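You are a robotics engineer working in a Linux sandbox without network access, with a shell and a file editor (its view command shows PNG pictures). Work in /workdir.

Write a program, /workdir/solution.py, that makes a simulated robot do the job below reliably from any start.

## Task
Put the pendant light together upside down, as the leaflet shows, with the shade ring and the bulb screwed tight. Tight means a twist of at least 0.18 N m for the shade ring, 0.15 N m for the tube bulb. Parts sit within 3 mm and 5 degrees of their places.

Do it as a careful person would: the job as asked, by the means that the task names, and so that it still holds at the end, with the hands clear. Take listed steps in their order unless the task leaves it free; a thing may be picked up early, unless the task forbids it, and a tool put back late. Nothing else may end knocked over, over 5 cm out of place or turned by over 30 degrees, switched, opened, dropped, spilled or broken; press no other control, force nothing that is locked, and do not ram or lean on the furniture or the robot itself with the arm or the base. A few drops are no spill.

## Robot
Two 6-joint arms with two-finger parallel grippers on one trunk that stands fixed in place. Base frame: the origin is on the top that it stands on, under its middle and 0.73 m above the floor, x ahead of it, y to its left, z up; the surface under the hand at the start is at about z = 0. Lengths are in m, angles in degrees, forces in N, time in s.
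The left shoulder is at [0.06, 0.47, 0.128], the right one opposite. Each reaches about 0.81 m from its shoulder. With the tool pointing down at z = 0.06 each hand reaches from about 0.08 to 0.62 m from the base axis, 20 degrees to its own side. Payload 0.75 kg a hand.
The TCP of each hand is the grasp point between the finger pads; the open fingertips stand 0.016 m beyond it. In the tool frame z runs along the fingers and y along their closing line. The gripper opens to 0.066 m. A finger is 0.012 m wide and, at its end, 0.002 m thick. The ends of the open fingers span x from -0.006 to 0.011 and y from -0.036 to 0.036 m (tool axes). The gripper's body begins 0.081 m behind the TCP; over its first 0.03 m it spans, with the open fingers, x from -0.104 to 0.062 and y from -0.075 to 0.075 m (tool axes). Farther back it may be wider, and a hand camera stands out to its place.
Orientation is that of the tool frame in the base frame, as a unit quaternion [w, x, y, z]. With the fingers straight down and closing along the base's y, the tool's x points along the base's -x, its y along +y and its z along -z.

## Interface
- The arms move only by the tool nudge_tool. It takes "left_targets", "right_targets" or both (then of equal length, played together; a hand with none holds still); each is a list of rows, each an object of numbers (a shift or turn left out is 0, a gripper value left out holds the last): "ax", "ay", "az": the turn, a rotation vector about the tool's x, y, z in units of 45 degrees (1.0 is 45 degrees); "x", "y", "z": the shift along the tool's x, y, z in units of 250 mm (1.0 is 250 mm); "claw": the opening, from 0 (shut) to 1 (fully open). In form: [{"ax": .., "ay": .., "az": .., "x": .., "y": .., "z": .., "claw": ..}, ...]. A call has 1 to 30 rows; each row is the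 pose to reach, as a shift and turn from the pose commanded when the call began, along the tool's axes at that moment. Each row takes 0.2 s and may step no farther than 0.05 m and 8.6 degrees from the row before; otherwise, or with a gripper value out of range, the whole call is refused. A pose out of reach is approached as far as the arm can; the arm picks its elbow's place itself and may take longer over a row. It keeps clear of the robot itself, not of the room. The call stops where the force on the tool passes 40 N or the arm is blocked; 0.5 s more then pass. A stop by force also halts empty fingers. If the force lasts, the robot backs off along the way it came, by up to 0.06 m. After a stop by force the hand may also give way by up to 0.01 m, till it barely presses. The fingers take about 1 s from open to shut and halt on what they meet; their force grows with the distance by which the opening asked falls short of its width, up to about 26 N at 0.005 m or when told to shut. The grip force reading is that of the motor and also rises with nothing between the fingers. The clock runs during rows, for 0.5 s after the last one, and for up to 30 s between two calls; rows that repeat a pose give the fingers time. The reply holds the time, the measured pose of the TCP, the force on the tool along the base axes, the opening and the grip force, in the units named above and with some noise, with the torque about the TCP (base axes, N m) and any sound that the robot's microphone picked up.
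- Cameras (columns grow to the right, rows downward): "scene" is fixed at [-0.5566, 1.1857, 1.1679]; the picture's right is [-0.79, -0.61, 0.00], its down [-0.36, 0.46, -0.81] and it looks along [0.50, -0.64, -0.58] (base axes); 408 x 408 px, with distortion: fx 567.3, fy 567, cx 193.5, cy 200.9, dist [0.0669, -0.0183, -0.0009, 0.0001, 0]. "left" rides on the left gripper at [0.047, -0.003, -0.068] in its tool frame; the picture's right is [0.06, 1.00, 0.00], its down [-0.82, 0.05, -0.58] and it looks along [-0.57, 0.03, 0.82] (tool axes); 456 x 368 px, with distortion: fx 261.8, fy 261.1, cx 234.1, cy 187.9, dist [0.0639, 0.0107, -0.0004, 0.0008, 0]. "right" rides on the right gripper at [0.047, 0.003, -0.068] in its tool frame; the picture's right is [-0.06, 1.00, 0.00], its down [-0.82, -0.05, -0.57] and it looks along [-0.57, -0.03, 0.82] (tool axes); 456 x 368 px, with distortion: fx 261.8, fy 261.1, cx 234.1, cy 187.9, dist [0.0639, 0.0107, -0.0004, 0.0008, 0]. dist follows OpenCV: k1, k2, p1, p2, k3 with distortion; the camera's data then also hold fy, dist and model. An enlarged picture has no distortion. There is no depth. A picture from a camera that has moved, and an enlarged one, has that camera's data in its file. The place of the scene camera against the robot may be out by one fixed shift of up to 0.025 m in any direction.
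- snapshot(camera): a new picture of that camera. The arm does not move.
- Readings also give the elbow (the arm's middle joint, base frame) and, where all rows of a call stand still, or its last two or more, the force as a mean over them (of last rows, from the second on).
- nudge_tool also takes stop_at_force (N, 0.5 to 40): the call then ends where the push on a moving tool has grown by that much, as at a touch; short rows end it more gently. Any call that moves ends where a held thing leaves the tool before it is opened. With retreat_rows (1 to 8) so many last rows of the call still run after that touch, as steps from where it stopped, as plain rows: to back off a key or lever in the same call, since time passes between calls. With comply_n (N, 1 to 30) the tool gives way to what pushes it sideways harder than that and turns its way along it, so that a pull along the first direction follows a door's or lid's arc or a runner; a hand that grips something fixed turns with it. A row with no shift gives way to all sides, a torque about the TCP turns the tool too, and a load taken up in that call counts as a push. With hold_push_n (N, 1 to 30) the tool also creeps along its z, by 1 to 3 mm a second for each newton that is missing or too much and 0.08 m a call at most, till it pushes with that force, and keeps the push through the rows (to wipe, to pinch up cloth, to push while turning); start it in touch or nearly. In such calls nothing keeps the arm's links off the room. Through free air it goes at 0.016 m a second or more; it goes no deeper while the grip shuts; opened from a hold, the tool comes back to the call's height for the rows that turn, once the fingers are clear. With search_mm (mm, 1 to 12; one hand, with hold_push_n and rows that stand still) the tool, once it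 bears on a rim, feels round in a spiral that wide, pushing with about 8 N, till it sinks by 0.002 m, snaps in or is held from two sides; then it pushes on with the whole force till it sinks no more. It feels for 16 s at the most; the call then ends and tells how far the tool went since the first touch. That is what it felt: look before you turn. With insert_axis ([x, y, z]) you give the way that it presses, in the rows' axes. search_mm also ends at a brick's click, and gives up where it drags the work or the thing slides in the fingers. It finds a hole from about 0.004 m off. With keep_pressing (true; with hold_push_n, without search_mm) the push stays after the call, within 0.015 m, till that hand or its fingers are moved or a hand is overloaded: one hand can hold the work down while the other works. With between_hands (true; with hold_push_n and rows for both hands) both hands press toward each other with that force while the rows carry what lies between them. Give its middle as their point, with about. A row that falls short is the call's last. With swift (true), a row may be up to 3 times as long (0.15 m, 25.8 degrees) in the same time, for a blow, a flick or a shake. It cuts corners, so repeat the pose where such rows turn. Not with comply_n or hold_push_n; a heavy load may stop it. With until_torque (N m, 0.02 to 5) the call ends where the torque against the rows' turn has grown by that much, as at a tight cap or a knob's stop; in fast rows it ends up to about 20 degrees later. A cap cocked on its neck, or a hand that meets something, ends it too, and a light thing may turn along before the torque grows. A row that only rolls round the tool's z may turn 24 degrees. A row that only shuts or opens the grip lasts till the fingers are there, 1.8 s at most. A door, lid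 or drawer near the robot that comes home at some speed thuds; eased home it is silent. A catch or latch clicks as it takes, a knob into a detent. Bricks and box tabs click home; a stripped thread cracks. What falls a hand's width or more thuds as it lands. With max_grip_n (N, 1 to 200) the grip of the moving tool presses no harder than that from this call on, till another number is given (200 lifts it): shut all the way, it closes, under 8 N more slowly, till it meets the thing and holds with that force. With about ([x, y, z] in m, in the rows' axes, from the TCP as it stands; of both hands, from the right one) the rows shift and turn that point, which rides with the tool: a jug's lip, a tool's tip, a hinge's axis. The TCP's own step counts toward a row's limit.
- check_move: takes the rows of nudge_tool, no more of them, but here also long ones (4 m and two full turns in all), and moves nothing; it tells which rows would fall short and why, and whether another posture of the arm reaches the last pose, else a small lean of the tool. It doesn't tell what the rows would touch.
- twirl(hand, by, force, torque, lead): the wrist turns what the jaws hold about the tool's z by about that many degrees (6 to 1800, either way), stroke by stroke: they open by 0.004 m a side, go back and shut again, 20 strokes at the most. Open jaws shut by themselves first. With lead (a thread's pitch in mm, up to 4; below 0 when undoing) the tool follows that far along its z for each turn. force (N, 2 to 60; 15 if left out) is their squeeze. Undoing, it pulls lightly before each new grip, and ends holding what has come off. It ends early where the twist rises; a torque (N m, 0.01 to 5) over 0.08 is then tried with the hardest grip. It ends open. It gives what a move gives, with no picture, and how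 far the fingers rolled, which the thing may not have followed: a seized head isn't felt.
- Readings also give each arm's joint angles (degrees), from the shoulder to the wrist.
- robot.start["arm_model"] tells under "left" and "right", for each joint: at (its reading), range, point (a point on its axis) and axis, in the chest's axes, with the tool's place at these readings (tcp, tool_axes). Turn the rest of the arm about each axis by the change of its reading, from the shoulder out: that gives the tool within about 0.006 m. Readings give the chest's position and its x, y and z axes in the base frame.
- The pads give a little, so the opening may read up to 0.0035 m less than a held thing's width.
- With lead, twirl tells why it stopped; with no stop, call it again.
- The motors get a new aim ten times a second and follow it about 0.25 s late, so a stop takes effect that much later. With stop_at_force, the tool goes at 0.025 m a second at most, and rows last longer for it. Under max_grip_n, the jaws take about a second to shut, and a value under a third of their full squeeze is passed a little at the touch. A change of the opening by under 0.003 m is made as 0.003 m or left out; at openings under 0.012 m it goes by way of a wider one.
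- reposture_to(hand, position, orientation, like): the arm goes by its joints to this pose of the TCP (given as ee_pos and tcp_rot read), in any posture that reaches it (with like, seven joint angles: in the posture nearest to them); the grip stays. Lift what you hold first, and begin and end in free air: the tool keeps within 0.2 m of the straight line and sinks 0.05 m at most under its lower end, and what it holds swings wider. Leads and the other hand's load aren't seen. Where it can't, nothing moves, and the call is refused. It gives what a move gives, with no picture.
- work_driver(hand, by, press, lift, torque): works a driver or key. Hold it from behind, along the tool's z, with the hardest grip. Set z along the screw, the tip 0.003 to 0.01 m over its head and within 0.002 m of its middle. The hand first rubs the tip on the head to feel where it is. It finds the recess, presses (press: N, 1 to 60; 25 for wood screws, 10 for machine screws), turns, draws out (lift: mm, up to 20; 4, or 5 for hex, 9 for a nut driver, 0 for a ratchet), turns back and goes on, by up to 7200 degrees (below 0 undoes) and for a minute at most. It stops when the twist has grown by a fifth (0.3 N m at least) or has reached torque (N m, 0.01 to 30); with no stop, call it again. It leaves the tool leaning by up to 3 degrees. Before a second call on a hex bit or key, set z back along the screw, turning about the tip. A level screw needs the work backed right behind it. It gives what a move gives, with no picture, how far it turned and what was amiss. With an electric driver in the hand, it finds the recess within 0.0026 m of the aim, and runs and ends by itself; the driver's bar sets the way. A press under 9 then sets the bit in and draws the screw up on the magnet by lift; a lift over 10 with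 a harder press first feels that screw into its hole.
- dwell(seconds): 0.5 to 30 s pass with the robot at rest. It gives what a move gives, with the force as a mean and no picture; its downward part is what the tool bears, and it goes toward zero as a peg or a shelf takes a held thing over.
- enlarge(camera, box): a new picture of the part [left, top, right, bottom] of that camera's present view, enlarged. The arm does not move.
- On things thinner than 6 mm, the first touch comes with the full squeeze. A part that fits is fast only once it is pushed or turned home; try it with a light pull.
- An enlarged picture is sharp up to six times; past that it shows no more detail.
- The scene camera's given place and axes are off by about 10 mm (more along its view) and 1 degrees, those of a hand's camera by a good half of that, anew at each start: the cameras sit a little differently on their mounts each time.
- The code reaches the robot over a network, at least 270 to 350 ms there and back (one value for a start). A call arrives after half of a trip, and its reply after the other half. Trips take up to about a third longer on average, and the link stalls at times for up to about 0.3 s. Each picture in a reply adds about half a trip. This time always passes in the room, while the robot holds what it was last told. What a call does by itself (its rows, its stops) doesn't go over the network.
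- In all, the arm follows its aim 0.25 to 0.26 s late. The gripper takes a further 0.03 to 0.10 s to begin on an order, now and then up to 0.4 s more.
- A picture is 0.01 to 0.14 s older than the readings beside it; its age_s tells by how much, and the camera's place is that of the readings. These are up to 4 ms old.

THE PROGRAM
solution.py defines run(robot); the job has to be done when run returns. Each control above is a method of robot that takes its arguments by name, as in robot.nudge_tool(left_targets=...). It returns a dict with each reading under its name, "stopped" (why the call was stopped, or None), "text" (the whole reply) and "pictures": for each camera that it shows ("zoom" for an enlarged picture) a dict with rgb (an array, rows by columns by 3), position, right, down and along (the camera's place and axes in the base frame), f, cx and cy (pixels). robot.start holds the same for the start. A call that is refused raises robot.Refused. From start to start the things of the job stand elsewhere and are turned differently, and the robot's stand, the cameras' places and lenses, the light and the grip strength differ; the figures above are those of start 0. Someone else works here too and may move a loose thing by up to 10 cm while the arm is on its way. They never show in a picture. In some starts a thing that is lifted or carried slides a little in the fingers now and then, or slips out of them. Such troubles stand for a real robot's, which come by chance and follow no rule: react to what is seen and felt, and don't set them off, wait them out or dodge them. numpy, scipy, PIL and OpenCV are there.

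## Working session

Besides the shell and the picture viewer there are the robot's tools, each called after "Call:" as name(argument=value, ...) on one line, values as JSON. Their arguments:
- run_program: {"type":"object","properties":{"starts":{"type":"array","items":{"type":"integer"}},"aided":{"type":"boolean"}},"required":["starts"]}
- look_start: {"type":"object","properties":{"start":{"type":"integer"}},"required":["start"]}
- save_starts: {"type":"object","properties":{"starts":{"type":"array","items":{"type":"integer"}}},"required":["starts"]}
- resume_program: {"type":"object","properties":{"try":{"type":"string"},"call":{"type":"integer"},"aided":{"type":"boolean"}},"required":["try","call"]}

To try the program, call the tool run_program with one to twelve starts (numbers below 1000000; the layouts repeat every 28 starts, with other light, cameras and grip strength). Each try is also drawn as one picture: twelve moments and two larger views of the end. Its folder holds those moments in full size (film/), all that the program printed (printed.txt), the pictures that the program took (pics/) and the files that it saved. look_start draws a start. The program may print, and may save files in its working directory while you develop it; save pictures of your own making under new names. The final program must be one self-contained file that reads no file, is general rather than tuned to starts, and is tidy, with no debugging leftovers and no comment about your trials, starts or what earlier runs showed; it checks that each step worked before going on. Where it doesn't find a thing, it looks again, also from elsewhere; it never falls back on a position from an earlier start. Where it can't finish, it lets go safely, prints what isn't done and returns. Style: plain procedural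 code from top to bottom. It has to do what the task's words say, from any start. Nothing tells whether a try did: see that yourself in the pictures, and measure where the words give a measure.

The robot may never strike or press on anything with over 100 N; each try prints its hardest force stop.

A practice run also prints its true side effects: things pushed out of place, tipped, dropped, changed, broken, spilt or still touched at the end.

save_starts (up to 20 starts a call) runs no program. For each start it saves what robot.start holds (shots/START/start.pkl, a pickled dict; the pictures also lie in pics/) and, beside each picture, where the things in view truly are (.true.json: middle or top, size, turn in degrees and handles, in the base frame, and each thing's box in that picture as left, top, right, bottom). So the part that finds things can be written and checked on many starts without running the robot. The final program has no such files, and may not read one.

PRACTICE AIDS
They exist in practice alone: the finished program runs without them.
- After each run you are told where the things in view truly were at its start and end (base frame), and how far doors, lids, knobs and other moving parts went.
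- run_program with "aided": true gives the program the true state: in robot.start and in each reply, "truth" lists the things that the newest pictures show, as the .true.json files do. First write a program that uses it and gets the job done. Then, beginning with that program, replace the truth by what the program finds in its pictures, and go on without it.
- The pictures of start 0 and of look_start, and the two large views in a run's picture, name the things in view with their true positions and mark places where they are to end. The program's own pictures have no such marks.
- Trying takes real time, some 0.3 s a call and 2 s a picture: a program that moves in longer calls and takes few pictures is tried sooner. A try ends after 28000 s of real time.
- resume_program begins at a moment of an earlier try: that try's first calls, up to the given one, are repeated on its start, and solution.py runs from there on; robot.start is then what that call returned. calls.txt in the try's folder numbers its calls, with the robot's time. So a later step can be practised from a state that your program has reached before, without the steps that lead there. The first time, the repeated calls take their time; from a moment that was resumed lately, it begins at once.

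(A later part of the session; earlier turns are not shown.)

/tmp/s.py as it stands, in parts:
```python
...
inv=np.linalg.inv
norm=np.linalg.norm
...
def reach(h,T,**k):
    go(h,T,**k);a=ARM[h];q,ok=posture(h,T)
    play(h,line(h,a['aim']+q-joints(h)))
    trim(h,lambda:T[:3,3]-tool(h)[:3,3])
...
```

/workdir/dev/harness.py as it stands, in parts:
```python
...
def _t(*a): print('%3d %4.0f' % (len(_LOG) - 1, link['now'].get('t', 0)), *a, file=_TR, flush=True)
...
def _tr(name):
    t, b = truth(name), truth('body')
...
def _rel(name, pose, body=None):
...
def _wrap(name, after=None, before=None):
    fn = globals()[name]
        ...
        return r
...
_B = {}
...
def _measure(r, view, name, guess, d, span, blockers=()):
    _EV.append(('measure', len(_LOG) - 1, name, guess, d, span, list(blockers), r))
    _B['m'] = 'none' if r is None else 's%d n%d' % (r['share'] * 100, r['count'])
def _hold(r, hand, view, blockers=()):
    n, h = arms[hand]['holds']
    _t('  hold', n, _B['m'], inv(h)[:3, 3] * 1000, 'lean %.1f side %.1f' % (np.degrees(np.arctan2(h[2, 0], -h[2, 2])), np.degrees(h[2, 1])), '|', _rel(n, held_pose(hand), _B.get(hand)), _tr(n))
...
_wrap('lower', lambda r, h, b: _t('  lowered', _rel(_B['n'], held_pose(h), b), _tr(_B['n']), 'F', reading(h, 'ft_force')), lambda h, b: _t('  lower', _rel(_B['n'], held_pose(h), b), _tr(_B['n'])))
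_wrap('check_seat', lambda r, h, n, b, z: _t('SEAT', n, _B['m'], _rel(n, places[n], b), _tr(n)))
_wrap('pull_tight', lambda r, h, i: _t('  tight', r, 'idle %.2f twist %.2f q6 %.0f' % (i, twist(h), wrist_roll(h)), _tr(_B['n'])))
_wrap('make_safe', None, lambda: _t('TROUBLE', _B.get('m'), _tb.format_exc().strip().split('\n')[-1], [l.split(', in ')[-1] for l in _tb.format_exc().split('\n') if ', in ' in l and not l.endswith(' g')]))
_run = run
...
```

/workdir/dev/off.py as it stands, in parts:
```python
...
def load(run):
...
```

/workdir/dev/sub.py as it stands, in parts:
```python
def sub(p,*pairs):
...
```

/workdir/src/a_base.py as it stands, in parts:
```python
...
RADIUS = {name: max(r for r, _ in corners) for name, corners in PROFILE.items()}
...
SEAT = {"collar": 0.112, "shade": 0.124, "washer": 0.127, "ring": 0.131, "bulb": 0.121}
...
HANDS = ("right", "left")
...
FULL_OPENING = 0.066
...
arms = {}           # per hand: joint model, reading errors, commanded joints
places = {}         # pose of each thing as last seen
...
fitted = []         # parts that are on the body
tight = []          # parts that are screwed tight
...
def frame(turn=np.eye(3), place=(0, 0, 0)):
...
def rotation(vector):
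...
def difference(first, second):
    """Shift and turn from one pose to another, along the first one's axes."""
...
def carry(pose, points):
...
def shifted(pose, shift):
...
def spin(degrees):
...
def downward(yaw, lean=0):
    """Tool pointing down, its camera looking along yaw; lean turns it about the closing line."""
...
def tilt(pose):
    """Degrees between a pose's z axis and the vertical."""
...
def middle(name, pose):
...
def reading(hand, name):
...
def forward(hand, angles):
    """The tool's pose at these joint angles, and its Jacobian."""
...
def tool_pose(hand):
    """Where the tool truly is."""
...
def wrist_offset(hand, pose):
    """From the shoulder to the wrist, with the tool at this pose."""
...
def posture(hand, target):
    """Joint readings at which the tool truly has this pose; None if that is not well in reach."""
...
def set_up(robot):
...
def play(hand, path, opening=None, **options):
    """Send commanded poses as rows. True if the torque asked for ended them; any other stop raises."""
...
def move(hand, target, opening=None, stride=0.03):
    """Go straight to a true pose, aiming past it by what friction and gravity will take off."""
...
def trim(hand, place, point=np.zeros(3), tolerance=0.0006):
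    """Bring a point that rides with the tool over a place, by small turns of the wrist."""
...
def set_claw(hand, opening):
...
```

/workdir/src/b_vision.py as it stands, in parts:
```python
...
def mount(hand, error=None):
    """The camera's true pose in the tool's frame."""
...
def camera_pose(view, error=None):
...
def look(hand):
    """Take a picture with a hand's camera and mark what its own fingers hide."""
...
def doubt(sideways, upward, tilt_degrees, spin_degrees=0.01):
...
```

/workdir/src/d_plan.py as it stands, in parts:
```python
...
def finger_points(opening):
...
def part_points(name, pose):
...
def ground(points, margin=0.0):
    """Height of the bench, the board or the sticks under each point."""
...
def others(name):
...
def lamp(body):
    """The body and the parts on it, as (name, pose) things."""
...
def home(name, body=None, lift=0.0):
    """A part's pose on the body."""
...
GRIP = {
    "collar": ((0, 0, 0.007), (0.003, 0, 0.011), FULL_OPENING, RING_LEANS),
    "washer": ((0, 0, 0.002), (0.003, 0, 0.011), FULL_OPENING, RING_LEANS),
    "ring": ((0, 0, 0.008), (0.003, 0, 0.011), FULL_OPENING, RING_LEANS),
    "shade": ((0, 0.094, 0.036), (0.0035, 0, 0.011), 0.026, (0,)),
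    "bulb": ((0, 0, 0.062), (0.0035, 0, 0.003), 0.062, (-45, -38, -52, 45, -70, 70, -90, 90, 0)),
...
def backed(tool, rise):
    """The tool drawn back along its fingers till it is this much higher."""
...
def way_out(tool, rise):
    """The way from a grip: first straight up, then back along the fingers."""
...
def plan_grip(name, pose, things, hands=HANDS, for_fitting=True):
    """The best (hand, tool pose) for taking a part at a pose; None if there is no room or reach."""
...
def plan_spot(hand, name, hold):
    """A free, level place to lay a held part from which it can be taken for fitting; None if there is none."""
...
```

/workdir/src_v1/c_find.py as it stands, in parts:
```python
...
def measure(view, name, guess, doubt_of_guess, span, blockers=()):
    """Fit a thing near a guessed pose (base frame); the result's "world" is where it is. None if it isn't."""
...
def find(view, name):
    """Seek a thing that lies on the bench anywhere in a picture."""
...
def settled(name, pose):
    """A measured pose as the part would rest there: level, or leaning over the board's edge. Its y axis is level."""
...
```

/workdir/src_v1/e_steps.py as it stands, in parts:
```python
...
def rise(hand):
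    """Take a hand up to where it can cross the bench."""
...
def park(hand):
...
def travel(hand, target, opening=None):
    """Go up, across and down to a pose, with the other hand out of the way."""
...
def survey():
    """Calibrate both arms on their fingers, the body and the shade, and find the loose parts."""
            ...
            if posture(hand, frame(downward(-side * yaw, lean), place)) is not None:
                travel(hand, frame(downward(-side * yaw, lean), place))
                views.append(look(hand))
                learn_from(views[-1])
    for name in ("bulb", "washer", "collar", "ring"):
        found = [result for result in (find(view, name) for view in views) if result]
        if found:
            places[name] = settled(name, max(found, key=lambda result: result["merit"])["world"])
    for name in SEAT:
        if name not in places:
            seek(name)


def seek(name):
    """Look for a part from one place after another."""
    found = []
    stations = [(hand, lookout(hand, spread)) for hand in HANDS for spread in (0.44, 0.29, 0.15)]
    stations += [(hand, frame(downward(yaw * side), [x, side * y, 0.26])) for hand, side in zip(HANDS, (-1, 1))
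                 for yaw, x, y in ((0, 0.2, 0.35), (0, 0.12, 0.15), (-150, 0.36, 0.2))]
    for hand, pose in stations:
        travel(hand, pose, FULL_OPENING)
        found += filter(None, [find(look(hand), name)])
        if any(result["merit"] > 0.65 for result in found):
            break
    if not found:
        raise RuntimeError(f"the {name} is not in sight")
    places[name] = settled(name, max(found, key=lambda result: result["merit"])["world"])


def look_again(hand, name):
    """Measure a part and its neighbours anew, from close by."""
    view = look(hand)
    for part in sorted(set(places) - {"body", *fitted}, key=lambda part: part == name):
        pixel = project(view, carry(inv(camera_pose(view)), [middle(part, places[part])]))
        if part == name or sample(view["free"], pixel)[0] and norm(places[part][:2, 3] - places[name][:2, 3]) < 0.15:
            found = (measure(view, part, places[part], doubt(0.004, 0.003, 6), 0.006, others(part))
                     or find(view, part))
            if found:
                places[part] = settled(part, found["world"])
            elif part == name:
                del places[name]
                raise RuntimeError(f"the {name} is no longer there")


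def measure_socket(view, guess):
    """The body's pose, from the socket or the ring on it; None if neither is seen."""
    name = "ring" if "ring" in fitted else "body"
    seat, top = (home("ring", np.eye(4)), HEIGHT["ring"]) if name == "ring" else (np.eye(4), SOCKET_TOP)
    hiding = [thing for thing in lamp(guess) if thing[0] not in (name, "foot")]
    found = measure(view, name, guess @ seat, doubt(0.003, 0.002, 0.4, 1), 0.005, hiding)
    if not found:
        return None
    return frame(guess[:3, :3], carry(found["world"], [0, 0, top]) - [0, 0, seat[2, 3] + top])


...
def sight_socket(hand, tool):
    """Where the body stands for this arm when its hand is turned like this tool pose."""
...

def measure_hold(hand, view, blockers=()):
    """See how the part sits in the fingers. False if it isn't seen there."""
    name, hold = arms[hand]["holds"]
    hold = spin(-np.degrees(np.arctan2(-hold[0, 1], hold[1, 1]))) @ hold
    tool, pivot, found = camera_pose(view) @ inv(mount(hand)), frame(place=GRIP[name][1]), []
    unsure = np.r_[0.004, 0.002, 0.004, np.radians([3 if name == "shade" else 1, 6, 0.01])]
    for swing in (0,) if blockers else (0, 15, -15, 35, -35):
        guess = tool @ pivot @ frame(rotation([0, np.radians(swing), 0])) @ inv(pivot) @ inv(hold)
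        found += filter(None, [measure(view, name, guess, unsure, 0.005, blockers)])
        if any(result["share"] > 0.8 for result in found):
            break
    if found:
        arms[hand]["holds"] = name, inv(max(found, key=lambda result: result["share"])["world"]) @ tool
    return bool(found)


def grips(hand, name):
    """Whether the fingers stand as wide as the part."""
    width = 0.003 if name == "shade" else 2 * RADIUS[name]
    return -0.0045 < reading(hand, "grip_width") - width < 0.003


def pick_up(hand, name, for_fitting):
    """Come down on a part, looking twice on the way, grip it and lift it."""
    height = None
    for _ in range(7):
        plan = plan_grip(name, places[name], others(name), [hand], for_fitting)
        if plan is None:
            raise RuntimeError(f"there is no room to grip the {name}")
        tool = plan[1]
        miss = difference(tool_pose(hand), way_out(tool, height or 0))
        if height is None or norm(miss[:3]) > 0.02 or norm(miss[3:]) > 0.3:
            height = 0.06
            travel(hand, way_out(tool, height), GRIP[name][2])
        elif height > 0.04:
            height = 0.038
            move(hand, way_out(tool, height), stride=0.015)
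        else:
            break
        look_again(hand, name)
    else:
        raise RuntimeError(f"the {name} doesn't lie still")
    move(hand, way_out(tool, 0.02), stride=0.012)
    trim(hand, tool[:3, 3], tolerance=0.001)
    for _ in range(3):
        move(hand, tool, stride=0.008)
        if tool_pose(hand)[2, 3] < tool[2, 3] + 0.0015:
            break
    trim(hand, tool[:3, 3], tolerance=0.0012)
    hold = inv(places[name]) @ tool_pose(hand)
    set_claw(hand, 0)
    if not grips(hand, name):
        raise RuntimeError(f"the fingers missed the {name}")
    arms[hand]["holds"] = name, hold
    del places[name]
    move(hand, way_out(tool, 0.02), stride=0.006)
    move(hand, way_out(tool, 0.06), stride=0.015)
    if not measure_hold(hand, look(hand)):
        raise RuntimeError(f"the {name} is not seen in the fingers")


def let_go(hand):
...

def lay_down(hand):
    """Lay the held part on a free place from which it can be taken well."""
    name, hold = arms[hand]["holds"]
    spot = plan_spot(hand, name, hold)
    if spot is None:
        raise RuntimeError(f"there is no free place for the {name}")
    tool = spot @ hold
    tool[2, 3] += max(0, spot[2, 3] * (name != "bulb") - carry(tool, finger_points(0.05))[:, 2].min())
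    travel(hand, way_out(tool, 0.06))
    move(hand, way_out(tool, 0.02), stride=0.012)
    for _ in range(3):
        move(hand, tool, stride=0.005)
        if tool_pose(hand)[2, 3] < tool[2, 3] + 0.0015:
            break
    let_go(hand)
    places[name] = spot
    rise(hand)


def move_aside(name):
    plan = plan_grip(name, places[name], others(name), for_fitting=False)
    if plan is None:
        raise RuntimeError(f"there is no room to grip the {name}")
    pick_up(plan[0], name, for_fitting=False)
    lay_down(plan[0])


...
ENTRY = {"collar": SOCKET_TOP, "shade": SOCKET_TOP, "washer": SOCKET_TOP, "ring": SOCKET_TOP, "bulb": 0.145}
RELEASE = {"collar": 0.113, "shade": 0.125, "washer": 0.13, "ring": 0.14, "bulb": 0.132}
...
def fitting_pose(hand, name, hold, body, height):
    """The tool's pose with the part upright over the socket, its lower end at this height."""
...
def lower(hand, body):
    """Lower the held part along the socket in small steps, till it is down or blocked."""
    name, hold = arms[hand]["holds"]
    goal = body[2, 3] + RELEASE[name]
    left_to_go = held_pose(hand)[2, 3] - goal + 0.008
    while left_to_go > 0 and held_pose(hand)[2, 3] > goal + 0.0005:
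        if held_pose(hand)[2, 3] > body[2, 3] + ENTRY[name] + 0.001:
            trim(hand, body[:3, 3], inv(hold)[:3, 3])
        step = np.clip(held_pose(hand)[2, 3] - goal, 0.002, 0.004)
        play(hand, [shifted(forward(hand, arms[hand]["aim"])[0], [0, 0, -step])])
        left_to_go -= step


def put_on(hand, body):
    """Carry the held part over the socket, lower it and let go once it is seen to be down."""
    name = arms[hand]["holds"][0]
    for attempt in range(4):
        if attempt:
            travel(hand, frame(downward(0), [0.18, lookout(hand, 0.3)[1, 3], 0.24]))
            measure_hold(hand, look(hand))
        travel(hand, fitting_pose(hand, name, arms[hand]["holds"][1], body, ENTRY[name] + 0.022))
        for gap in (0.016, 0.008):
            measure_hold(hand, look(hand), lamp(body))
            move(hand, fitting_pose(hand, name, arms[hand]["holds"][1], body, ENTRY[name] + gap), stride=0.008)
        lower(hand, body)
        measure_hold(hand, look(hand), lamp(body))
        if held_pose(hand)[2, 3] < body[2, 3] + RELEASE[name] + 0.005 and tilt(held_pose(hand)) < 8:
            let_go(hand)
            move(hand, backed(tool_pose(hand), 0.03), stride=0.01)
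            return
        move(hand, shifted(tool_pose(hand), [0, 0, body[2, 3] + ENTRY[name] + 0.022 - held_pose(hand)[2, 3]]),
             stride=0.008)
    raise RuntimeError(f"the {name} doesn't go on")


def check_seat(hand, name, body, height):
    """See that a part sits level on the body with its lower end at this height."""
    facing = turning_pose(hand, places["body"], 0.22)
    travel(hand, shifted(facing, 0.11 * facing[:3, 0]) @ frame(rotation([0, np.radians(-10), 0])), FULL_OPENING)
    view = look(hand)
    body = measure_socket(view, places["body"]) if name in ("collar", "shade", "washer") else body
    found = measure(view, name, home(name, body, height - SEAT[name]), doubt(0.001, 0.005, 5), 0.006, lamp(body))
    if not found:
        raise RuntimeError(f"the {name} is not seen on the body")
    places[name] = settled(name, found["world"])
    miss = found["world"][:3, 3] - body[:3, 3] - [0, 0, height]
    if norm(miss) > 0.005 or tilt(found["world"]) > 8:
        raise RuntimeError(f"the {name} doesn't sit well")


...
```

View /workdir/pics/m.png

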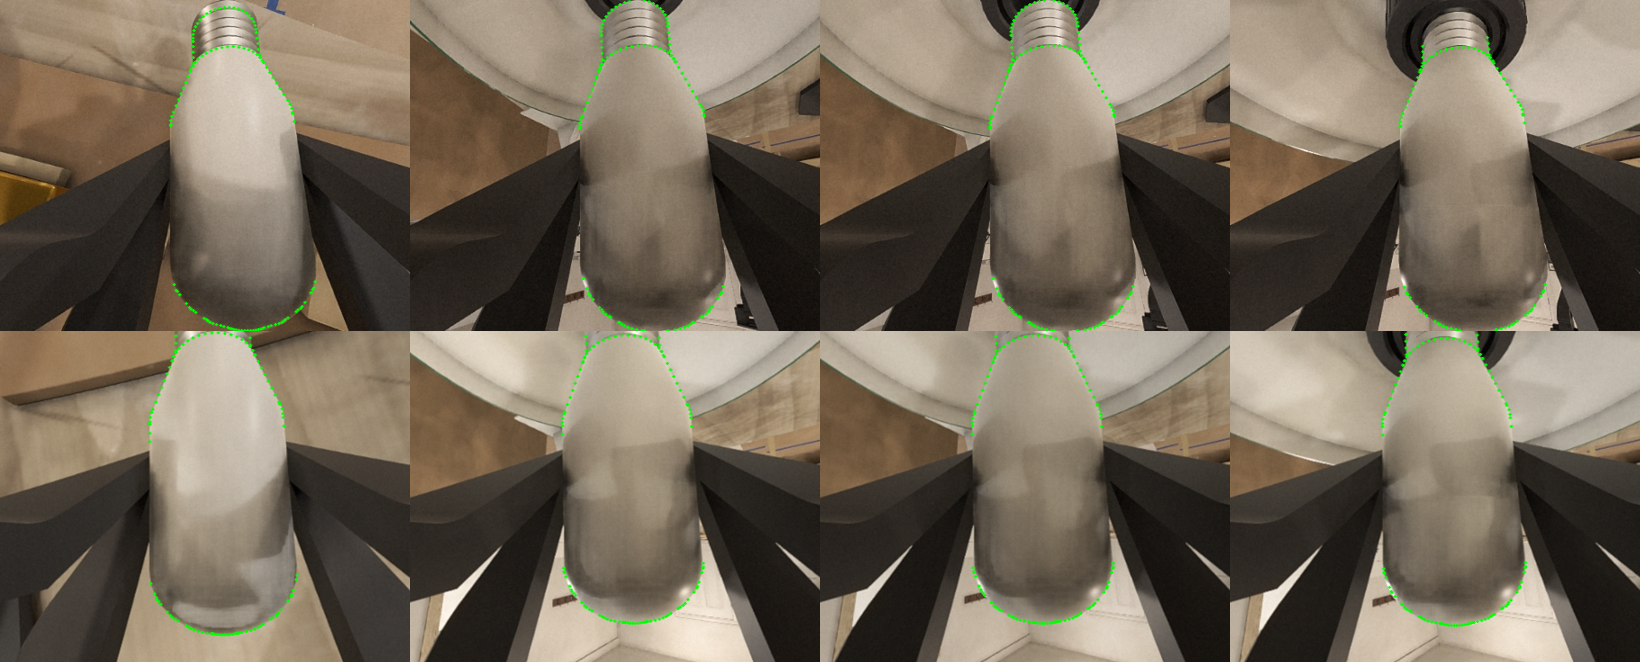

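```bash
cd /workdir && cat > /tmp/e.py <<'E'
exec(open('/workdir/dev/sub.py').read())
s=open('/workdir/src/e_steps.py').read()
def between(a,b):
    i=s.index(a);return s[i:s.index(b,i)] if b else s[i:]
sub('e_steps.py',
("""    for name in SEAT:
        if name not in places:
            seek(name)


def seek""","""

def seek"""),
(between("def look_again","def measure_socket"),'''def look_again(hand, name):
    """Measure a part and its neighbours anew, from close by."""
    view = look(hand)
    for part in sorted(set(places) - {"body", *fitted}, key=lambda part: part == name):
        if norm(places[part][:2, 3] - places[name][:2, 3]) < 0.22:
            found = (measure(view, part, places[part], doubt(0.004, 0.003, 6), 0.006, others(part))
                     or find(view, part))
            if found and norm(middle(part, found["world"]) - middle(part, places[part])) < 0.13:
                places[part] = settled(part, found["world"])
            elif part == name:
                del places[name]
                raise RuntimeError(f"the {name} is no longer there")


'''),
(between("def measure_hold","def pick_up"),'''def grips(hand, name):
    """Whether the fingers stand as wide as the part."""
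    width = reading(hand, "grip_width")
    return 0.001 < width < 0.007 if name == "shade" else -0.006 < width - 2 * RADIUS[name] < 0.003


def measure_hold(hand, blockers=()):
    """See how the part sits in the fingers; it may have slid or swung. False if it isn't seen there."""
    name, hold = arms[hand]["holds"]
    view = look(hand)
    if not grips(hand, name):
        arms[hand]["holds"] = None
        raise RuntimeError(f"the {name} has slipped out of the fingers")
    hold = spin(-np.degrees(np.arctan2(-hold[0, 1], hold[1, 1]))) @ hold
    tool, pivot, found = camera_pose(view) @ inv(mount(hand)), frame(place=GRIP[name][1]), []
    unsure = np.r_[0.004, 0.002, 0.004, np.radians([3 if name == "shade" else 1, 6, 0.01])]
    slides = [(0, 0, 0), (0.004, 0, 0), (-0.004, 0, 0), (0, 0, -0.004), (0, 0, 0.004), (0, 0, -0.008)]
    for swing in (0,) if blockers else (0, 15, -15, 35, -35):
        guess = tool @ pivot @ frame(rotation([0, np.radians(swing), 0])) @ inv(pivot) @ inv(hold)
        found += filter(None, (measure(view, name, guess @ frame(place=slide), unsure, 0.004, blockers)
                               for slide in slides))
        if any(result["share"] > 0.75 for result in found):
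            break
    if found:
        best = max(found, key=lambda result: result["share"] * result["count"] ** 0.5)
        arms[hand]["holds"] = name, inv(best["world"]) @ tool
    return bool(found)


'''),
("""    arms[hand]["holds"] = name, hold
    del places[name]
""","""    arms[hand].update(holds=(name, hold), origin=tool)
    del places[name]
"""),
("if not measure_hold(hand, look(hand)):","if not measure_hold(hand):"),
(between("def lay_down","def move_aside"),'''def lay_down(hand):
    """Lay the held part on a free place from which it can be taken well, or else where it came from."""
    name, hold = arms[hand]["holds"]
    spot = plan_spot(hand, name, hold)
    tool = arms[hand]["origin"] if spot is None else spot @ hold
    for points in (carry(tool, finger_points(0.05)), part_points(name, tool @ inv(hold))):
        tool = shifted(tool, [0, 0, max(0, (ground(points) - points[:, 2]).max())])
    travel(hand, way_out(tool, 0.06))
    move(hand, way_out(tool, 0.02), stride=0.012)
    descend(hand, tool)
    let_go(hand)
    places[name] = settled(name, places[name])
    rise(hand)


'''),
("""    for _ in range(3):
        move(hand, tool, stride=0.008)
        if tool_pose(hand)[2, 3] < tool[2, 3] + 0.0015:
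            break
    trim(hand, tool[:3, 3], tolerance=0.0012)
""","""    descend(hand, tool)
    trim(hand, tool[:3, 3], tolerance=0.0012)
"""),
("def pick_up(",'''def descend(hand, tool):
    for _ in range(3):
        move(hand, tool, stride=0.006)
        if tool_pose(hand)[2, 3] < tool[2, 3] + 0.0015:
            break


def pick_up('''),
("body[2, 3] + ENTRY[name] + 0.001:","body[2, 3] + ENTRY[name] + 0.003:"),
("measure_hold(hand, look(hand))","measure_hold(hand)"),
("measure_hold(hand, look(hand), lamp(body))","measure_hold(hand, lamp(body))"),
("            move(hand, backed(tool_pose(hand), 0.03), stride=0.01)\n","            move(hand, backed(tool_pose(hand), 0.05 if name == \"bulb\" else 0.03), stride=0.01)\n"),
(between("def check_seat",None),'''def check_seat(hand, name, height):
    """See from the side that a part sits level on the body with its lower end at this height."""
    facing = turning_pose(hand, places["body"], 0.22)
    travel(hand, shifted(facing, 0.11 * facing[:3, 0]) @ frame(rotation([0, np.radians(-10), 0])), FULL_OPENING)
    view = look(hand)
    body = arms[hand]["socket"] if name in THREAD else measure_socket(view, places["body"])
    if body is None:
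        body = places["body"]
    hiding = [thing for thing in lamp(body) if thing[0] != name]
    found = [measure(view, name, home(name, body, height - SEAT[name] + lift), doubt(0.001, 0.005, 5), 0.006, hiding)
             for lift in (0, 0.006, 0.015)]
    found = max(filter(None, found), key=lambda result: result["share"], default=None)
    if not found:
        places.pop(name, None)
        raise RuntimeError(f"the {name} is not seen on the body")
    places[name] = settled(name, found["world"])
    miss = found["world"][:3, 3] - body[:3, 3] - [0, 0, height]
    if norm(miss[:2]) > 0.007 or abs(miss[2]) > 0.005 or tilt(found["world"]) > 8:
        raise RuntimeError(f"the {name} doesn't sit well")


# ---------------------------------------------------------------- screwing

# Per part: the TCP's height for turning it, the opening between strokes and the thread's pitch.
THREAD = {"ring": (0.154, 0.063, 0.0025), "bulb": (0.19, 0.056, 0.0033)}
STROKE_END = 160        # degrees of the wrist's roll, either way


def roll(hand, degrees, pitch=0.0, rate=10, **options):
    start, count = forward(hand, arms[hand]["aim"])[0], int(abs(degrees) / rate) + 1
    path = [start @ frame(place=[0, 0, pitch * angle / 360]) @ spin(angle)
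            for angle in np.linspace(0, degrees, count + 1)[1:]]
    return play(hand, path, **options)


def wrist_roll(hand):
    """Degrees by which the wrist stands rolled about the tool's z."""
    return reading(hand, "joint angles")[6] * arms[hand]["roll sign"]


def twist(hand):
    """The torque that resists a tightening turn."""
    return reading(hand, "ft_torque")[2]


def turning_hand():
    return min(HANDS, key=lambda hand: norm(wrist_offset(hand, places["body"])))


def turning_pose(hand, body, height):
    """The tool upright over the socket, its camera on the shoulder's side."""
    outward = body[:3, 3] - arms[hand]["point"][1]
    return frame(downward(np.degrees(np.arctan2(outward[1], outward[0]))), body[:3, 3] + [0, 0, height])


def pull_tight(hand, idle):
    """Turn on in small steps. True once the twist is well over what the free thread takes."""
    for _ in range(8):
        roll(hand, 2)
        if twist(hand) > idle + 0.33:
            return True
    return False


def stroke(hand, name, tool, idle):
    """Roll back, grip the part and turn it as far as the wrist goes. True if it is tight then."""
    roll(hand, -STROKE_END - wrist_roll(hand), rate=20)
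    for _ in range(3):
        if abs(tool_pose(hand)[2, 3] - tool[2, 3]) > 0.0015:
            move(hand, tool @ spin(np.degrees(difference(tool, tool_pose(hand))[5])), stride=0.008)
    trim(hand, tool[:3, 3], tolerance=0.0008)
    set_claw(hand, 0)
    if not grips(hand, name):
        raise RuntimeError(f"the fingers missed the {name}")
    for _ in range(6):
        if wrist_roll(hand) > STROKE_END - 25:
            break
        if not roll(hand, min(80, STROKE_END - 5 - wrist_roll(hand)), THREAD[name][2], until_torque=0.2):
            idle.append(twist(hand))
        elif pull_tight(hand, np.median(idle)):
            return True
    return False


def screw(name):
    """Turn a part down its thread, stroke by stroke, till it is tight, and see that it is home."""
    hand, (height, opening, _) = turning_hand(), THREAD[name]
    tool = turning_pose(hand, arms[hand]["socket"], height)
    away = shifted(tool, 0.08 * tool[:3, 0] + [0, 0, 0.015] if name == "bulb" else [0, 0, 0.028])
    travel(hand, away, FULL_OPENING)
    move(hand, tool, stride=0.012)
    idle, done = [0.1], False
    try:
        for _ in range(9):
            done = stroke(hand, name, tool, idle)
            set_claw(hand, opening)
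            if done:
                break
    finally:
        set_claw(hand, FULL_OPENING)
        roll(hand, -wrist_roll(hand), rate=20)
        move(hand, away, stride=0.012)
    if not done:
        raise RuntimeError(f"the {name} doesn't get tight")
    check_seat(hand, name, SEAT[name])
    tight.append(name)


# ---------------------------------------------------------------- the job

MOST_TROUBLES = 12


def make_room():
    """Move the parts that the shade would put out of reach."""
    for name in ("ring", "bulb", "washer"):
        if not plan_grip(name, places[name], others(name) + [("shade", home("shade"))]):
            move_aside(name)


def fit_part(name):
    """Take a part from the bench and put it on the body."""
    if name == "shade":
        make_room()
    if not plan_grip(name, places[name], others(name)):
        move_aside(name)
    plan = plan_grip(name, places[name], others(name))
    if plan is None:
        raise RuntimeError(f"there is no room to grip the {name}")
    hand, tool = plan
    if name in THREAD:
        turner = turning_hand()
        arms[turner]["socket"] = sight_socket(turner, turning_pose(turner, places["body"], 0.2))
    body = sight_socket(hand, fitting_pose(hand, name, inv(places[name]) @ tool, places["body"], 0.16))
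    pick_up(hand, name, for_fitting=True)
    put_on(hand, body)
    if name == "bulb":
        park(hand)
    if name in THREAD:
        check_seat(turner, name, RELEASE[name] + 0.001)
    else:
        check_seat(hand, name, SEAT[name])
    places[name] = home(name)
    fitted.append(name)


def next_step():
    """Do what the job needs next."""
    lost = [name for name in SEAT if name not in places]
    if "body" not in places:
        survey()
    elif lost:
        seek(lost[0])
    elif fitted and fitted[-1] in THREAD and fitted[-1] not in tight:
        screw(fitted[-1])
    else:
        fit_part(list(SEAT)[len(fitted)])


def make_safe():
    """Lay down what a hand still holds, open the hands and take them aside."""
    for hand in HANDS:
        for _ in range(3):
            try:
                if arms[hand]["holds"]:
                    lay_down(hand)
                if not arms[hand]["parked"]:
                    set_claw(hand, FULL_OPENING if reading(hand, "grip_width") > 0.03 else GRIP["shade"][2])
                    park(hand)
                break
            except RuntimeError as trouble:
                print(f"Clearing the {hand} hand: {trouble}.")


def run(robot):
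    set_up(robot)
    troubles = 0
    while "bulb" not in tight and troubles < MOST_TROUBLES:
        try:
            next_step()
        except RuntimeError as trouble:
            print(f"Trouble: {trouble}.")
            troubles += 1
            make_safe()
    make_safe()
    undone = [f"the {name} is not fitted" for name in SEAT if name not in fitted]
    undone += [f"the {name} is not tight" for name in THREAD if name in fitted and name not in tight]
    print("Not done: " + ", ".join(undone) + "." if undone else "The pendant light is together.")
'''))
sub('/workdir/dev/harness.py',
("def _hold(r, hand, view, blockers=()):","def _hold(r, hand, blockers=()):"),
("lambda r, h, n, b, z: _t('SEAT', n, _B['m'], _rel(n, places[n], b), _tr(n))","lambda r, h, n, z: _t('SEAT', n, _B['m'], _rel(n, places[n], _B.get(h)), _tr(n))"),
("""    _B['m'] = 'none' if r is None else 's%d n%d' % (r['share'] * 100, r['count'])""",
 """    if _B.get('mi') != (len(_LOG), name): _B.update(mi=(len(_LOG), name), m='none', ms=0)
    if r and r['share'] > _B['ms']: _B.update(ms=r['share'], m='s%d n%d' % (r['share'] * 100, r['count']))"""),
("_wrap('make_safe', None, lambda: _t(","_wrap('make_safe', None, lambda: 'Error' in _tb.format_exc() and _t("),
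("if ', in ' in l and not l.endswith(' g')]","if ', in ' in l and not l.endswith(' g')][2:]"),
)
E
python3 /tmp/e.py && cat > b.sh <<'E'
#!/bin/bash
/workdir/mk.sh "src/a_base.py src/b_vision.py src/c_find.py src/d_plan.py src/e_steps.py" "$@"
E
chmod +x b.sh && ./b.sh && cat > /tmp/a.py <<'E'
exec(open('/workdir/dev/ev.py').read().split("if __name__")[0])
import pickle
class Rb: start=pickle.load(open('runs/025_start0/log.pkl','rb'))[0][2]
set_up(Rb)
print([arms[h]['roll sign'] for h in HANDS],[arms[h]['axis'][0] for h in HANDS])
for x in(.215,.265,.315):
  for y in(-.06,-.01,.04):
    places['body']=frame(place=[x,y,0]);h=turning_hand()
    print(x,y,h,max(z for z in np.arange(.1,.4,.002) if posture(h,turning_pose(h,places['body'],z)) is not None).round(3),np.degrees(posture(h,turning_pose(h,places['body'],.19))))
E
python3 /tmp/a.py
```

```text
[np.float64(1.0), np.float64(-1.0)] [array([0., 0., 1.]), array([ 0.,  0., -1.])]
0.215 -0.06 right 0.33 [69.3 15.7 76.4  0.  88.  -0. ]
0.215 -0.01 right 0.28 [71.4 26.3 60.1  0.  93.7 -0. ]
0.215 0.04 left 0.314 [70.2 19.7 70.4  0.  89.9 -0. ]
0.265 -0.06 right 0.312 [63.4 20.  70.   0.  90.1 -0. ]
0.265 -0.01 right 0.254 [66.  31.1 52.1  0.  96.8 -0. ]
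0.265 0.04 left 0.292 [64.5 24.1 63.6  0.  92.4 -0. ]
0.315 -0.06 right 0.284 [58.1 25.6 61.1  0.  93.3 -0. ]
0.315 -0.01 right 0.216 [ 61.   38.3  39.5   0.  102.2  -0. ]
0.315 0.04 left 0.258 [59.3 30.1 53.9  0.  96.1 -0. ]
```

Call:
run_program(starts=[1,2,3,4,5,6,7,8,9,10,11,12], aided=true)

```text
start 1: the program ran to its end; ended at 96 s after 43 calls; force stops 0; side effects: none; picture: runs/026_start1/film.png
truly, at the start (base frame, m): brass collar middle [0.332, 0.105, 0.018], turned -171.0 degrees; enamel shade middle [0.3, 0.28, 0.034], turned 66.0 degrees; fibre washer middle [0.375, -0.15, 0.022], turned -90.0 degrees; shade ring middle [0.281, -0.312, 0.019], turned -34.0 degrees; tube bulb middle [0.444, -0.3, 0.033], turned -31.0 degrees; pendant body middle [0.315, -0.01, 0.077], turned -90.0 degrees; light kit board middle [0.315, -0.01, 0.017], turned -90.0 degrees; leaflet middle [0.568, 0.37, 0.133], turned -90.0 degrees
truly, at the end (base frame, m): brass collar middle [0.332, 0.105, 0.018], turned -171.0 degrees; enamel shade middle [0.3, 0.28, 0.034], turned 66.0 degrees; fibre washer middle [0.375, -0.15, 0.022], turned -90.0 degrees; shade ring middle [0.281, -0.312, 0.019], turned -34.0 degrees; tube bulb middle [0.444, -0.3, 0.033], turned -31.0 degrees; leaflet middle [0.568, 0.37, 0.133], turned -90.0 degrees
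Trouble: there is no room to grip the collar.
Trouble: there is no room to grip the collar.
Trouble: there is no room to grip the collar.
Trouble: there is no room to grip the collar.
Trouble: there is no room to grip the collar.
Trouble: there is no room to grip the collar.
Trouble: there is no room to grip the collar.
Trouble: there is no room to grip the collar.
Trouble: there is no room to grip the collar.
Trouble: there is no room to grip the collar.
Trouble: there is no room to grip the collar.
Trouble: there is no room to grip the collar.
Not done: the collar is not fitted, the shade is not fitted, the washer is not fitted, the ring is not fitted, the bulb is not fitted.

start 2: the program ran to its end; ended at 604 s after 363 calls; force stops 0; side effects: none; picture: runs/026_start2/film.png
truly, at the start (base frame, m): brass collar middle [0.189, -0.159, 0.018], turned -102.0 degrees; enamel shade middle [0.292, 0.27, 0.034], turned -109.0 degrees; fibre washer middle [0.375, -0.15, 0.022], turned -90.0 degrees; shade ring middle [0.297, -0.285, 0.019], turned -103.0 degrees; tube bulb middle [0.178, -0.066, 0.034], turned 136.0 degrees; pendant body middle [0.315, -0.01, 0.077], turned -90.0 degrees; light kit board middle [0.315, -0.01, 0.017], turned -90.0 degrees
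truly, at the end (base frame, m): enamel shade middle [0.315, -0.009, 0.145], turned -112.0 degrees; fibre washer middle [0.315, -0.01, 0.129], turned -142.0 degrees; shade ring middle [0.315, -0.01, 0.138], turned 169.0 degrees; tube bulb middle [0.315, -0.01, 0.176], turned 151.0 degrees; leaflet middle [0.568, 0.37, 0.133], turned -90.0 degrees
The pendant light is together.

start 3: the program ran to its end; ended at 643 s after 379 calls; force stops 0; side effects: none; picture: runs/026_start3/film.png
truly, at the start (base frame, m): brass collar middle [0.15, -0.01, 0.018], turned -70.0 degrees; enamel shade middle [0.26, 0.34, 0.034], turned -26.0 degrees; fibre washer middle [0.325, -0.1, 0.022], turned -90.0 degrees; shade ring middle [0.122, -0.145, 0.019], turned 126.0 degrees; tube bulb middle [0.215, -0.228, 0.034], turned 118.0 degrees; pendant body middle [0.265, 0.04, 0.077], turned -90.0 degrees; light kit board middle [0.265, 0.04, 0.017], turned -90.0 degrees; leaflet middle [0.518, 0.42, 0.133], turned -90.0 degrees
truly, at the end (base frame, m): enamel shade middle [0.266, 0.041, 0.145], turned -62.0 degrees; fibre washer middle [0.266, 0.04, 0.129], turned 176.0 degrees; shade ring middle [0.265, 0.04, 0.138], turned 41.0 degrees; tube bulb middle [0.265, 0.04, 0.176], turned 179.0 degrees; leaflet middle [0.518, 0.42, 0.133], turned -90.0 degrees
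The pendant light is together.

start 4: the program ran to its end; ended at 631 s after 364 calls; force stops 0; side effects: none; picture: runs/026_start4/film.png
truly, at the start (base frame, m): brass collar middle [0.248, 0.157, 0.018], turned -1.0 degrees; enamel shade middle [0.341, 0.329, 0.034], turned -170.0 degrees; fibre washer middle [0.375, -0.1, 0.022], turned -90.0 degrees; shade ring middle [0.184, 0.057, 0.019], turned -83.0 degrees; tube bulb middle [0.172, -0.17, 0.033], turned 44.0 degrees; pendant body middle [0.315, 0.04, 0.077], turned -90.0 degrees; light kit board middle [0.315, 0.04, 0.017], turned -90.0 degrees; leaflet middle [0.568, 0.42, 0.133], turned -90.0 degrees
truly, at the end (base frame, m): enamel shade middle [0.315, 0.04, 0.146], turned 162.0 degrees; fibre washer middle [0.315, 0.04, 0.129], turned 171.0 degrees; shade ring middle [0.308, 0.042, 0.145], turned -63.0 degrees; tube bulb middle [0.236, -0.152, 0.034], turned -149.0 degrees; leaflet middle [0.568, 0.42, 0.133], turned -90.0 degrees
Trouble: the ring is not seen on the body.
Trouble: the socket is not in sight.
Trouble: the socket is not in sight.
Trouble: the socket is not in sight.
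Trouble: the socket is not in sight.
Trouble: the socket is not in sight.
Trouble: the socket is not in sight.
Trouble: the socket is not in sight.
Trouble: the socket is not in sight.
Trouble: the socket is not in sight.
Trouble: the socket is not in sight.
Trouble: the socket is not in sight.
Not done: the ring is not fitted, the bulb is not fitted.

start 5: the program ran to its end; ended at 205 s after 114 calls; force stops 0; side effects: none; picture: runs/026_start5/film.png
truly, at the start (base frame, m): brass collar middle [0.45, -0.263, 0.016], turned 158.0 degrees; enamel shade middle [0.267, 0.27, 0.034], turned -22.0 degrees; fibre washer middle [0.375, -0.1, 0.022], turned -90.0 degrees; shade ring middle [0.319, -0.182, 0.019], turned -33.0 degrees; tube bulb middle [0.207, 0.015, 0.034], turned 116.0 degrees; pendant body middle [0.315, 0.04, 0.077], turned -90.0 degrees; light kit board middle [0.315, 0.04, 0.017], turned -90.0 degrees
truly, at the end (base frame, m): brass collar middle [0.314, 0.04, 0.118], turned -74.0 degrees; enamel shade middle [0.267, 0.27, 0.034], turned -22.0 degrees; fibre washer middle [0.375, -0.1, 0.022], turned -90.0 degrees; shade ring middle [0.319, -0.182, 0.019], turned -33.0 degrees; tube bulb middle [0.21, 0.017, 0.033], turned 26.0 degrees; leaflet middle [0.568, 0.42, 0.133], turned -90.0 degrees
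Trouble: the collar is no longer there.
Trouble: there is no room to grip the bulb.
Trouble: there is no room to grip the bulb.
Trouble: there is no room to grip the bulb.
Trouble: there is no room to grip the bulb.
Trouble: there is no room to grip the bulb.
Trouble: there is no room to grip the bulb.
Trouble: there is no room to grip the bulb.
Trouble: there is no room to grip the bulb.
Trouble: there is no room to grip the bulb.
Trouble: there is no room to grip the bulb.
Trouble: there is no room to grip the bulb.
Not done: the shade is not fitted, the washer is not fitted, the ring is not fitted, the bulb is not fitted.

start 6: the program ran to its end; ended at 627 s after 370 calls; force stops 0; side effects: none; picture: runs/026_start6/film.png
truly, at the start (base frame, m): brass collar middle [0.148, -0.152, 0.018], turned 160.0 degrees; enamel shade middle [0.226, 0.234, 0.034], turned 58.0 degrees; fibre washer middle [0.325, -0.15, 0.022], turned -90.0 degrees; shade ring middle [0.151, -0.051, 0.019], turned -85.0 degrees; tube bulb middle [0.293, -0.344, 0.021], turned -99.0 degrees; leaflet middle [0.518, 0.37, 0.133], turned -90.0 degrees; pendant body middle [0.265, -0.01, 0.077], turned -90.0 degrees; light kit board middle [0.265, -0.01, 0.017], turned -90.0 degrees; orange-banded battery pack middle [0.7, 0.73, 0.193], turned -82.0 degrees
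truly, at the end (base frame, m): enamel shade middle [0.265, -0.012, 0.145], turned 57.0 degrees; fibre washer middle [0.265, -0.01, 0.129], turned -117.0 degrees; shade ring middle [0.265, -0.01, 0.138], turned 119.0 degrees; tube bulb middle [0.265, -0.01, 0.176], turned -6.0 degrees; leaflet middle [0.518, 0.37, 0.133], turned -90.0 degrees
The pendant light is together.

start 7: the program ran to its end; ended at 145 s after 85 calls; force stops 0; side effects: none; picture: runs/026_start7/film.png
truly, at the start (base frame, m): brass collar middle [0.31, -0.314, 0.018], turned -173.0 degrees; enamel shade middle [0.198, 0.236, 0.034], turned 115.0 degrees; fibre washer middle [0.325, -0.15, 0.022], turned -90.0 degrees; shade ring middle [0.214, -0.143, 0.019], turned -39.0 degrees; tube bulb middle [0.274, -0.225, 0.034], turned -109.0 degrees; pendant body middle [0.265, -0.01, 0.077], turned -90.0 degrees; light kit board middle [0.265, -0.01, 0.017], turned -90.0 degrees; leaflet middle [0.518, 0.37, 0.133], turned -90.0 degrees
truly, at the end (base frame, m): brass collar middle [0.265, -0.011, 0.118], turned 167.0 degrees; enamel shade middle [0.198, 0.236, 0.034], turned 115.0 degrees; fibre washer middle [0.325, -0.15, 0.022], turned -90.0 degrees; shade ring middle [0.214, -0.143, 0.019], turned -39.0 degrees; tube bulb middle [0.194, -0.379, 0.022], turned -85.0 degrees; leaflet middle [0.518, 0.37, 0.133], turned -90.0 degrees
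Trouble: there is no room to grip the bulb.
Trouble: there is no room to grip the bulb.
Trouble: there is no room to grip the bulb.
Trouble: there is no room to grip the bulb.
Trouble: there is no room to grip the bulb.
Trouble: there is no room to grip the bulb.
Trouble: there is no room to grip the bulb.
Trouble: there is no room to grip the bulb.
Trouble: there is no room to grip the bulb.
Trouble: there is no room to grip the bulb.
Trouble: there is no room to grip the bulb.
Trouble: there is no room to grip the bulb.
Not done: the shade is not fitted, the washer is not fitted, the ring is not fitted, the bulb is not fitted.

start 8: the program ran to its end; ended at 841 s after 468 calls; force stops 0; side effects: pd bulb on the floor; picture: runs/026_start8/film.png
truly, at the start (base frame, m): brass collar middle [0.214, 0.092, 0.018], turned -91.0 degrees; enamel shade middle [0.328, 0.274, 0.034], turned 74.0 degrees; fibre washer middle [0.375, -0.15, 0.022], turned -90.0 degrees; shade ring middle [0.176, -0.116, 0.019], turned -56.0 degrees; tube bulb middle [0.171, -0.225, 0.034], turned -108.0 degrees; pendant body middle [0.315, -0.01, 0.077], turned -90.0 degrees; light kit board middle [0.315, -0.01, 0.017], turned -90.0 degrees; leaflet middle [0.568, 0.37, 0.133], turned -90.0 degrees
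truly, at the end (base frame, m): enamel shade middle [0.315, -0.009, 0.146], turned 78.0 degrees; fibre washer middle [0.339, -0.048, 0.136], turned 26.0 degrees; shade ring middle [0.176, -0.116, 0.019], turned -56.0 degrees; leaflet middle [0.568, 0.37, 0.133], turned -90.0 degrees
Trouble: the collar is no longer there.
Trouble: the bulb is no longer there.
Trouble: the bulb is not in sight.
Trouble: stopped in row 21 (right hand): the held thing left the tool; the commanded pose is now the measured one.
Trouble: the washer is not in sight.
Trouble: the washer is not in sight.
Trouble: the washer is not in sight.
Trouble: the washer is not in sight.
Trouble: the washer is not in sight.
Trouble: the washer is not in sight.
Trouble: the washer is not in sight.
Trouble: the washer is not in sight.
Not done: the washer is not fitted, the ring is not fitted, the bulb is not fitted.

start 9: the program ran to its end; ended at 132 s after 80 calls; force stops 0; side effects: none; picture: runs/026_start9/film.png
truly, at the start (base frame, m): brass collar middle [0.461, -0.145, 0.018], turned -162.0 degrees; enamel shade middle [0.245, 0.207, 0.034], turned -147.0 degrees; fibre washer middle [0.375, -0.15, 0.022], turned -90.0 degrees; shade ring middle [0.21, -0.236, 0.019], turned 141.0 degrees; tube bulb middle [0.377, -0.423, 0.022], turned 130.0 degrees; pendant body middle [0.315, -0.01, 0.077], turned -90.0 degrees; light kit board middle [0.315, -0.01, 0.017], turned -90.0 degrees
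truly, at the end (base frame, m): brass collar middle [0.314, -0.01, 0.118], turned -166.0 degrees; enamel shade middle [0.245, 0.207, 0.034], turned -147.0 degrees; fibre washer middle [0.375, -0.15, 0.022], turned -90.0 degrees; shade ring middle [0.21, -0.236, 0.019], turned 141.0 degrees; tube bulb middle [0.377, -0.423, 0.022], turned 130.0 degrees; leaflet middle [0.568, 0.37, 0.133], turned -90.0 degrees
Trouble: there is no room to grip the bulb.
Trouble: there is no room to grip the bulb.
Trouble: there is no room to grip the bulb.
Trouble: there is no room to grip the bulb.
Trouble: there is no room to grip the bulb.
Trouble: there is no room to grip the bulb.
Trouble: there is no room to grip the bulb.
Trouble: there is no room to grip the bulb.
Trouble: there is no room to grip the bulb.
Trouble: there is no room to grip the bulb.
Trouble: there is no room to grip the bulb.
Trouble: there is no room to grip the bulb.
Not done: the shade is not fitted, the washer is not fitted, the ring is not fitted, the bulb is not fitted.

start 10: the program ran to its end; ended at 924 s after 543 calls; force stops 0; side effects: none; picture: runs/026_start10/film.png
truly, at the start (base frame, m): brass collar middle [0.129, -0.192, 0.018], turned -86.0 degrees; enamel shade middle [0.273, 0.337, 0.034], turned -45.0 degrees; fibre washer middle [0.325, -0.1, 0.022], turned -90.0 degrees; shade ring middle [0.247, -0.204, 0.019], turned -66.0 degrees; tube bulb middle [0.129, -0.043, 0.034], turned 70.0 degrees; pendant body middle [0.265, 0.04, 0.077], turned -90.0 degrees; light kit board middle [0.265, 0.04, 0.017], turned -90.0 degrees
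truly, at the end (base frame, m): enamel shade middle [0.265, 0.042, 0.146], turned -96.0 degrees; fibre washer middle [0.257, 0.02, 0.139], turned 142.0 degrees; shade ring middle [0.247, -0.204, 0.019], turned -66.0 degrees; tube bulb middle [0.258, -0.353, 0.021], turned -180.0 degrees; leaflet middle [0.518, 0.42, 0.133], turned -90.0 degrees
Trouble: stopped in row 1 (right hand): the held thing left the tool; the commanded pose is now the measured one.
Trouble: the washer is not in sight.
Trouble: the washer is not in sight.
Trouble: the washer is not in sight.
Trouble: the washer is not in sight.
Trouble: the washer is not in sight.
Trouble: the washer is not in sight.
Trouble: the washer is not in sight.
Trouble: the washer is not in sight.
Trouble: the washer is not in sight.
Trouble: the washer is not in sight.
Trouble: the washer is not in sight.
Not done: the washer is not fitted, the ring is not fitted, the bulb is not fitted.

start 11: the program ran to its end; ended at 714 s after 398 calls; force stops 0; side effects: none; picture: runs/026_start11/film.png
truly, at the start (base frame, m): brass collar middle [0.132, -0.243, 0.018], turned -16.0 degrees; enamel shade middle [0.261, 0.251, 0.034], turned -109.0 degrees; fibre washer middle [0.325, -0.15, 0.022], turned -90.0 degrees; shade ring middle [0.407, -0.246, 0.019], turned -57.0 degrees; tube bulb middle [0.398, -0.165, 0.034], turned -121.0 degrees; pendant body middle [0.265, -0.01, 0.077], turned -90.0 degrees; light kit board middle [0.265, -0.01, 0.017], turned -90.0 degrees; leaflet middle [0.518, 0.37, 0.133], turned -90.0 degrees
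truly, at the end (base frame, m): enamel shade middle [0.264, -0.012, 0.145], turned -109.0 degrees; fibre washer middle [0.265, -0.012, 0.129], turned -121.0 degrees; shade ring middle [0.265, -0.011, 0.138], turned 11.0 degrees; tube bulb middle [0.265, -0.011, 0.176], turned 165.0 degrees; leaflet middle [0.518, 0.37, 0.133], turned -90.0 degrees
Trouble: the bulb is not seen in the fingers.
The pendant light is together.

start 12: the program ran to its end; ended at 776 s after 446 calls; force stops 0; side effects: none; picture: runs/026_start12/film.png
truly, at the start (base frame, m): brass collar middle [0.156, -0.052, 0.015], turned 8.0 degrees; enamel shade middle [0.282, 0.261, 0.034], turned -152.0 degrees; fibre washer middle [0.375, -0.1, 0.022], turned -90.0 degrees; shade ring middle [0.29, -0.262, 0.019], turned -112.0 degrees; tube bulb middle [0.312, -0.168, 0.034], turned -89.0 degrees; pendant body middle [0.315, 0.04, 0.077], turned -90.0 degrees; light kit board middle [0.315, 0.04, 0.017], turned -90.0 degrees; leaflet middle [0.568, 0.42, 0.133], turned -90.0 degrees
truly, at the end (base frame, m): enamel shade middle [0.316, 0.039, 0.145], turned -153.0 degrees; fibre washer middle [0.315, 0.04, 0.129], turned 171.0 degrees; shade ring middle [0.315, 0.041, 0.138], turned 177.0 degrees; tube bulb middle [0.315, 0.041, 0.176], turned 164.0 degrees; leaflet middle [0.568, 0.42, 0.133], turned -90.0 degrees
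Trouble: the bulb is no longer there.
Trouble: stopped in row 5 (left hand): the held thing left the tool; the commanded pose is now the measured one.
The pendant light is together.
```

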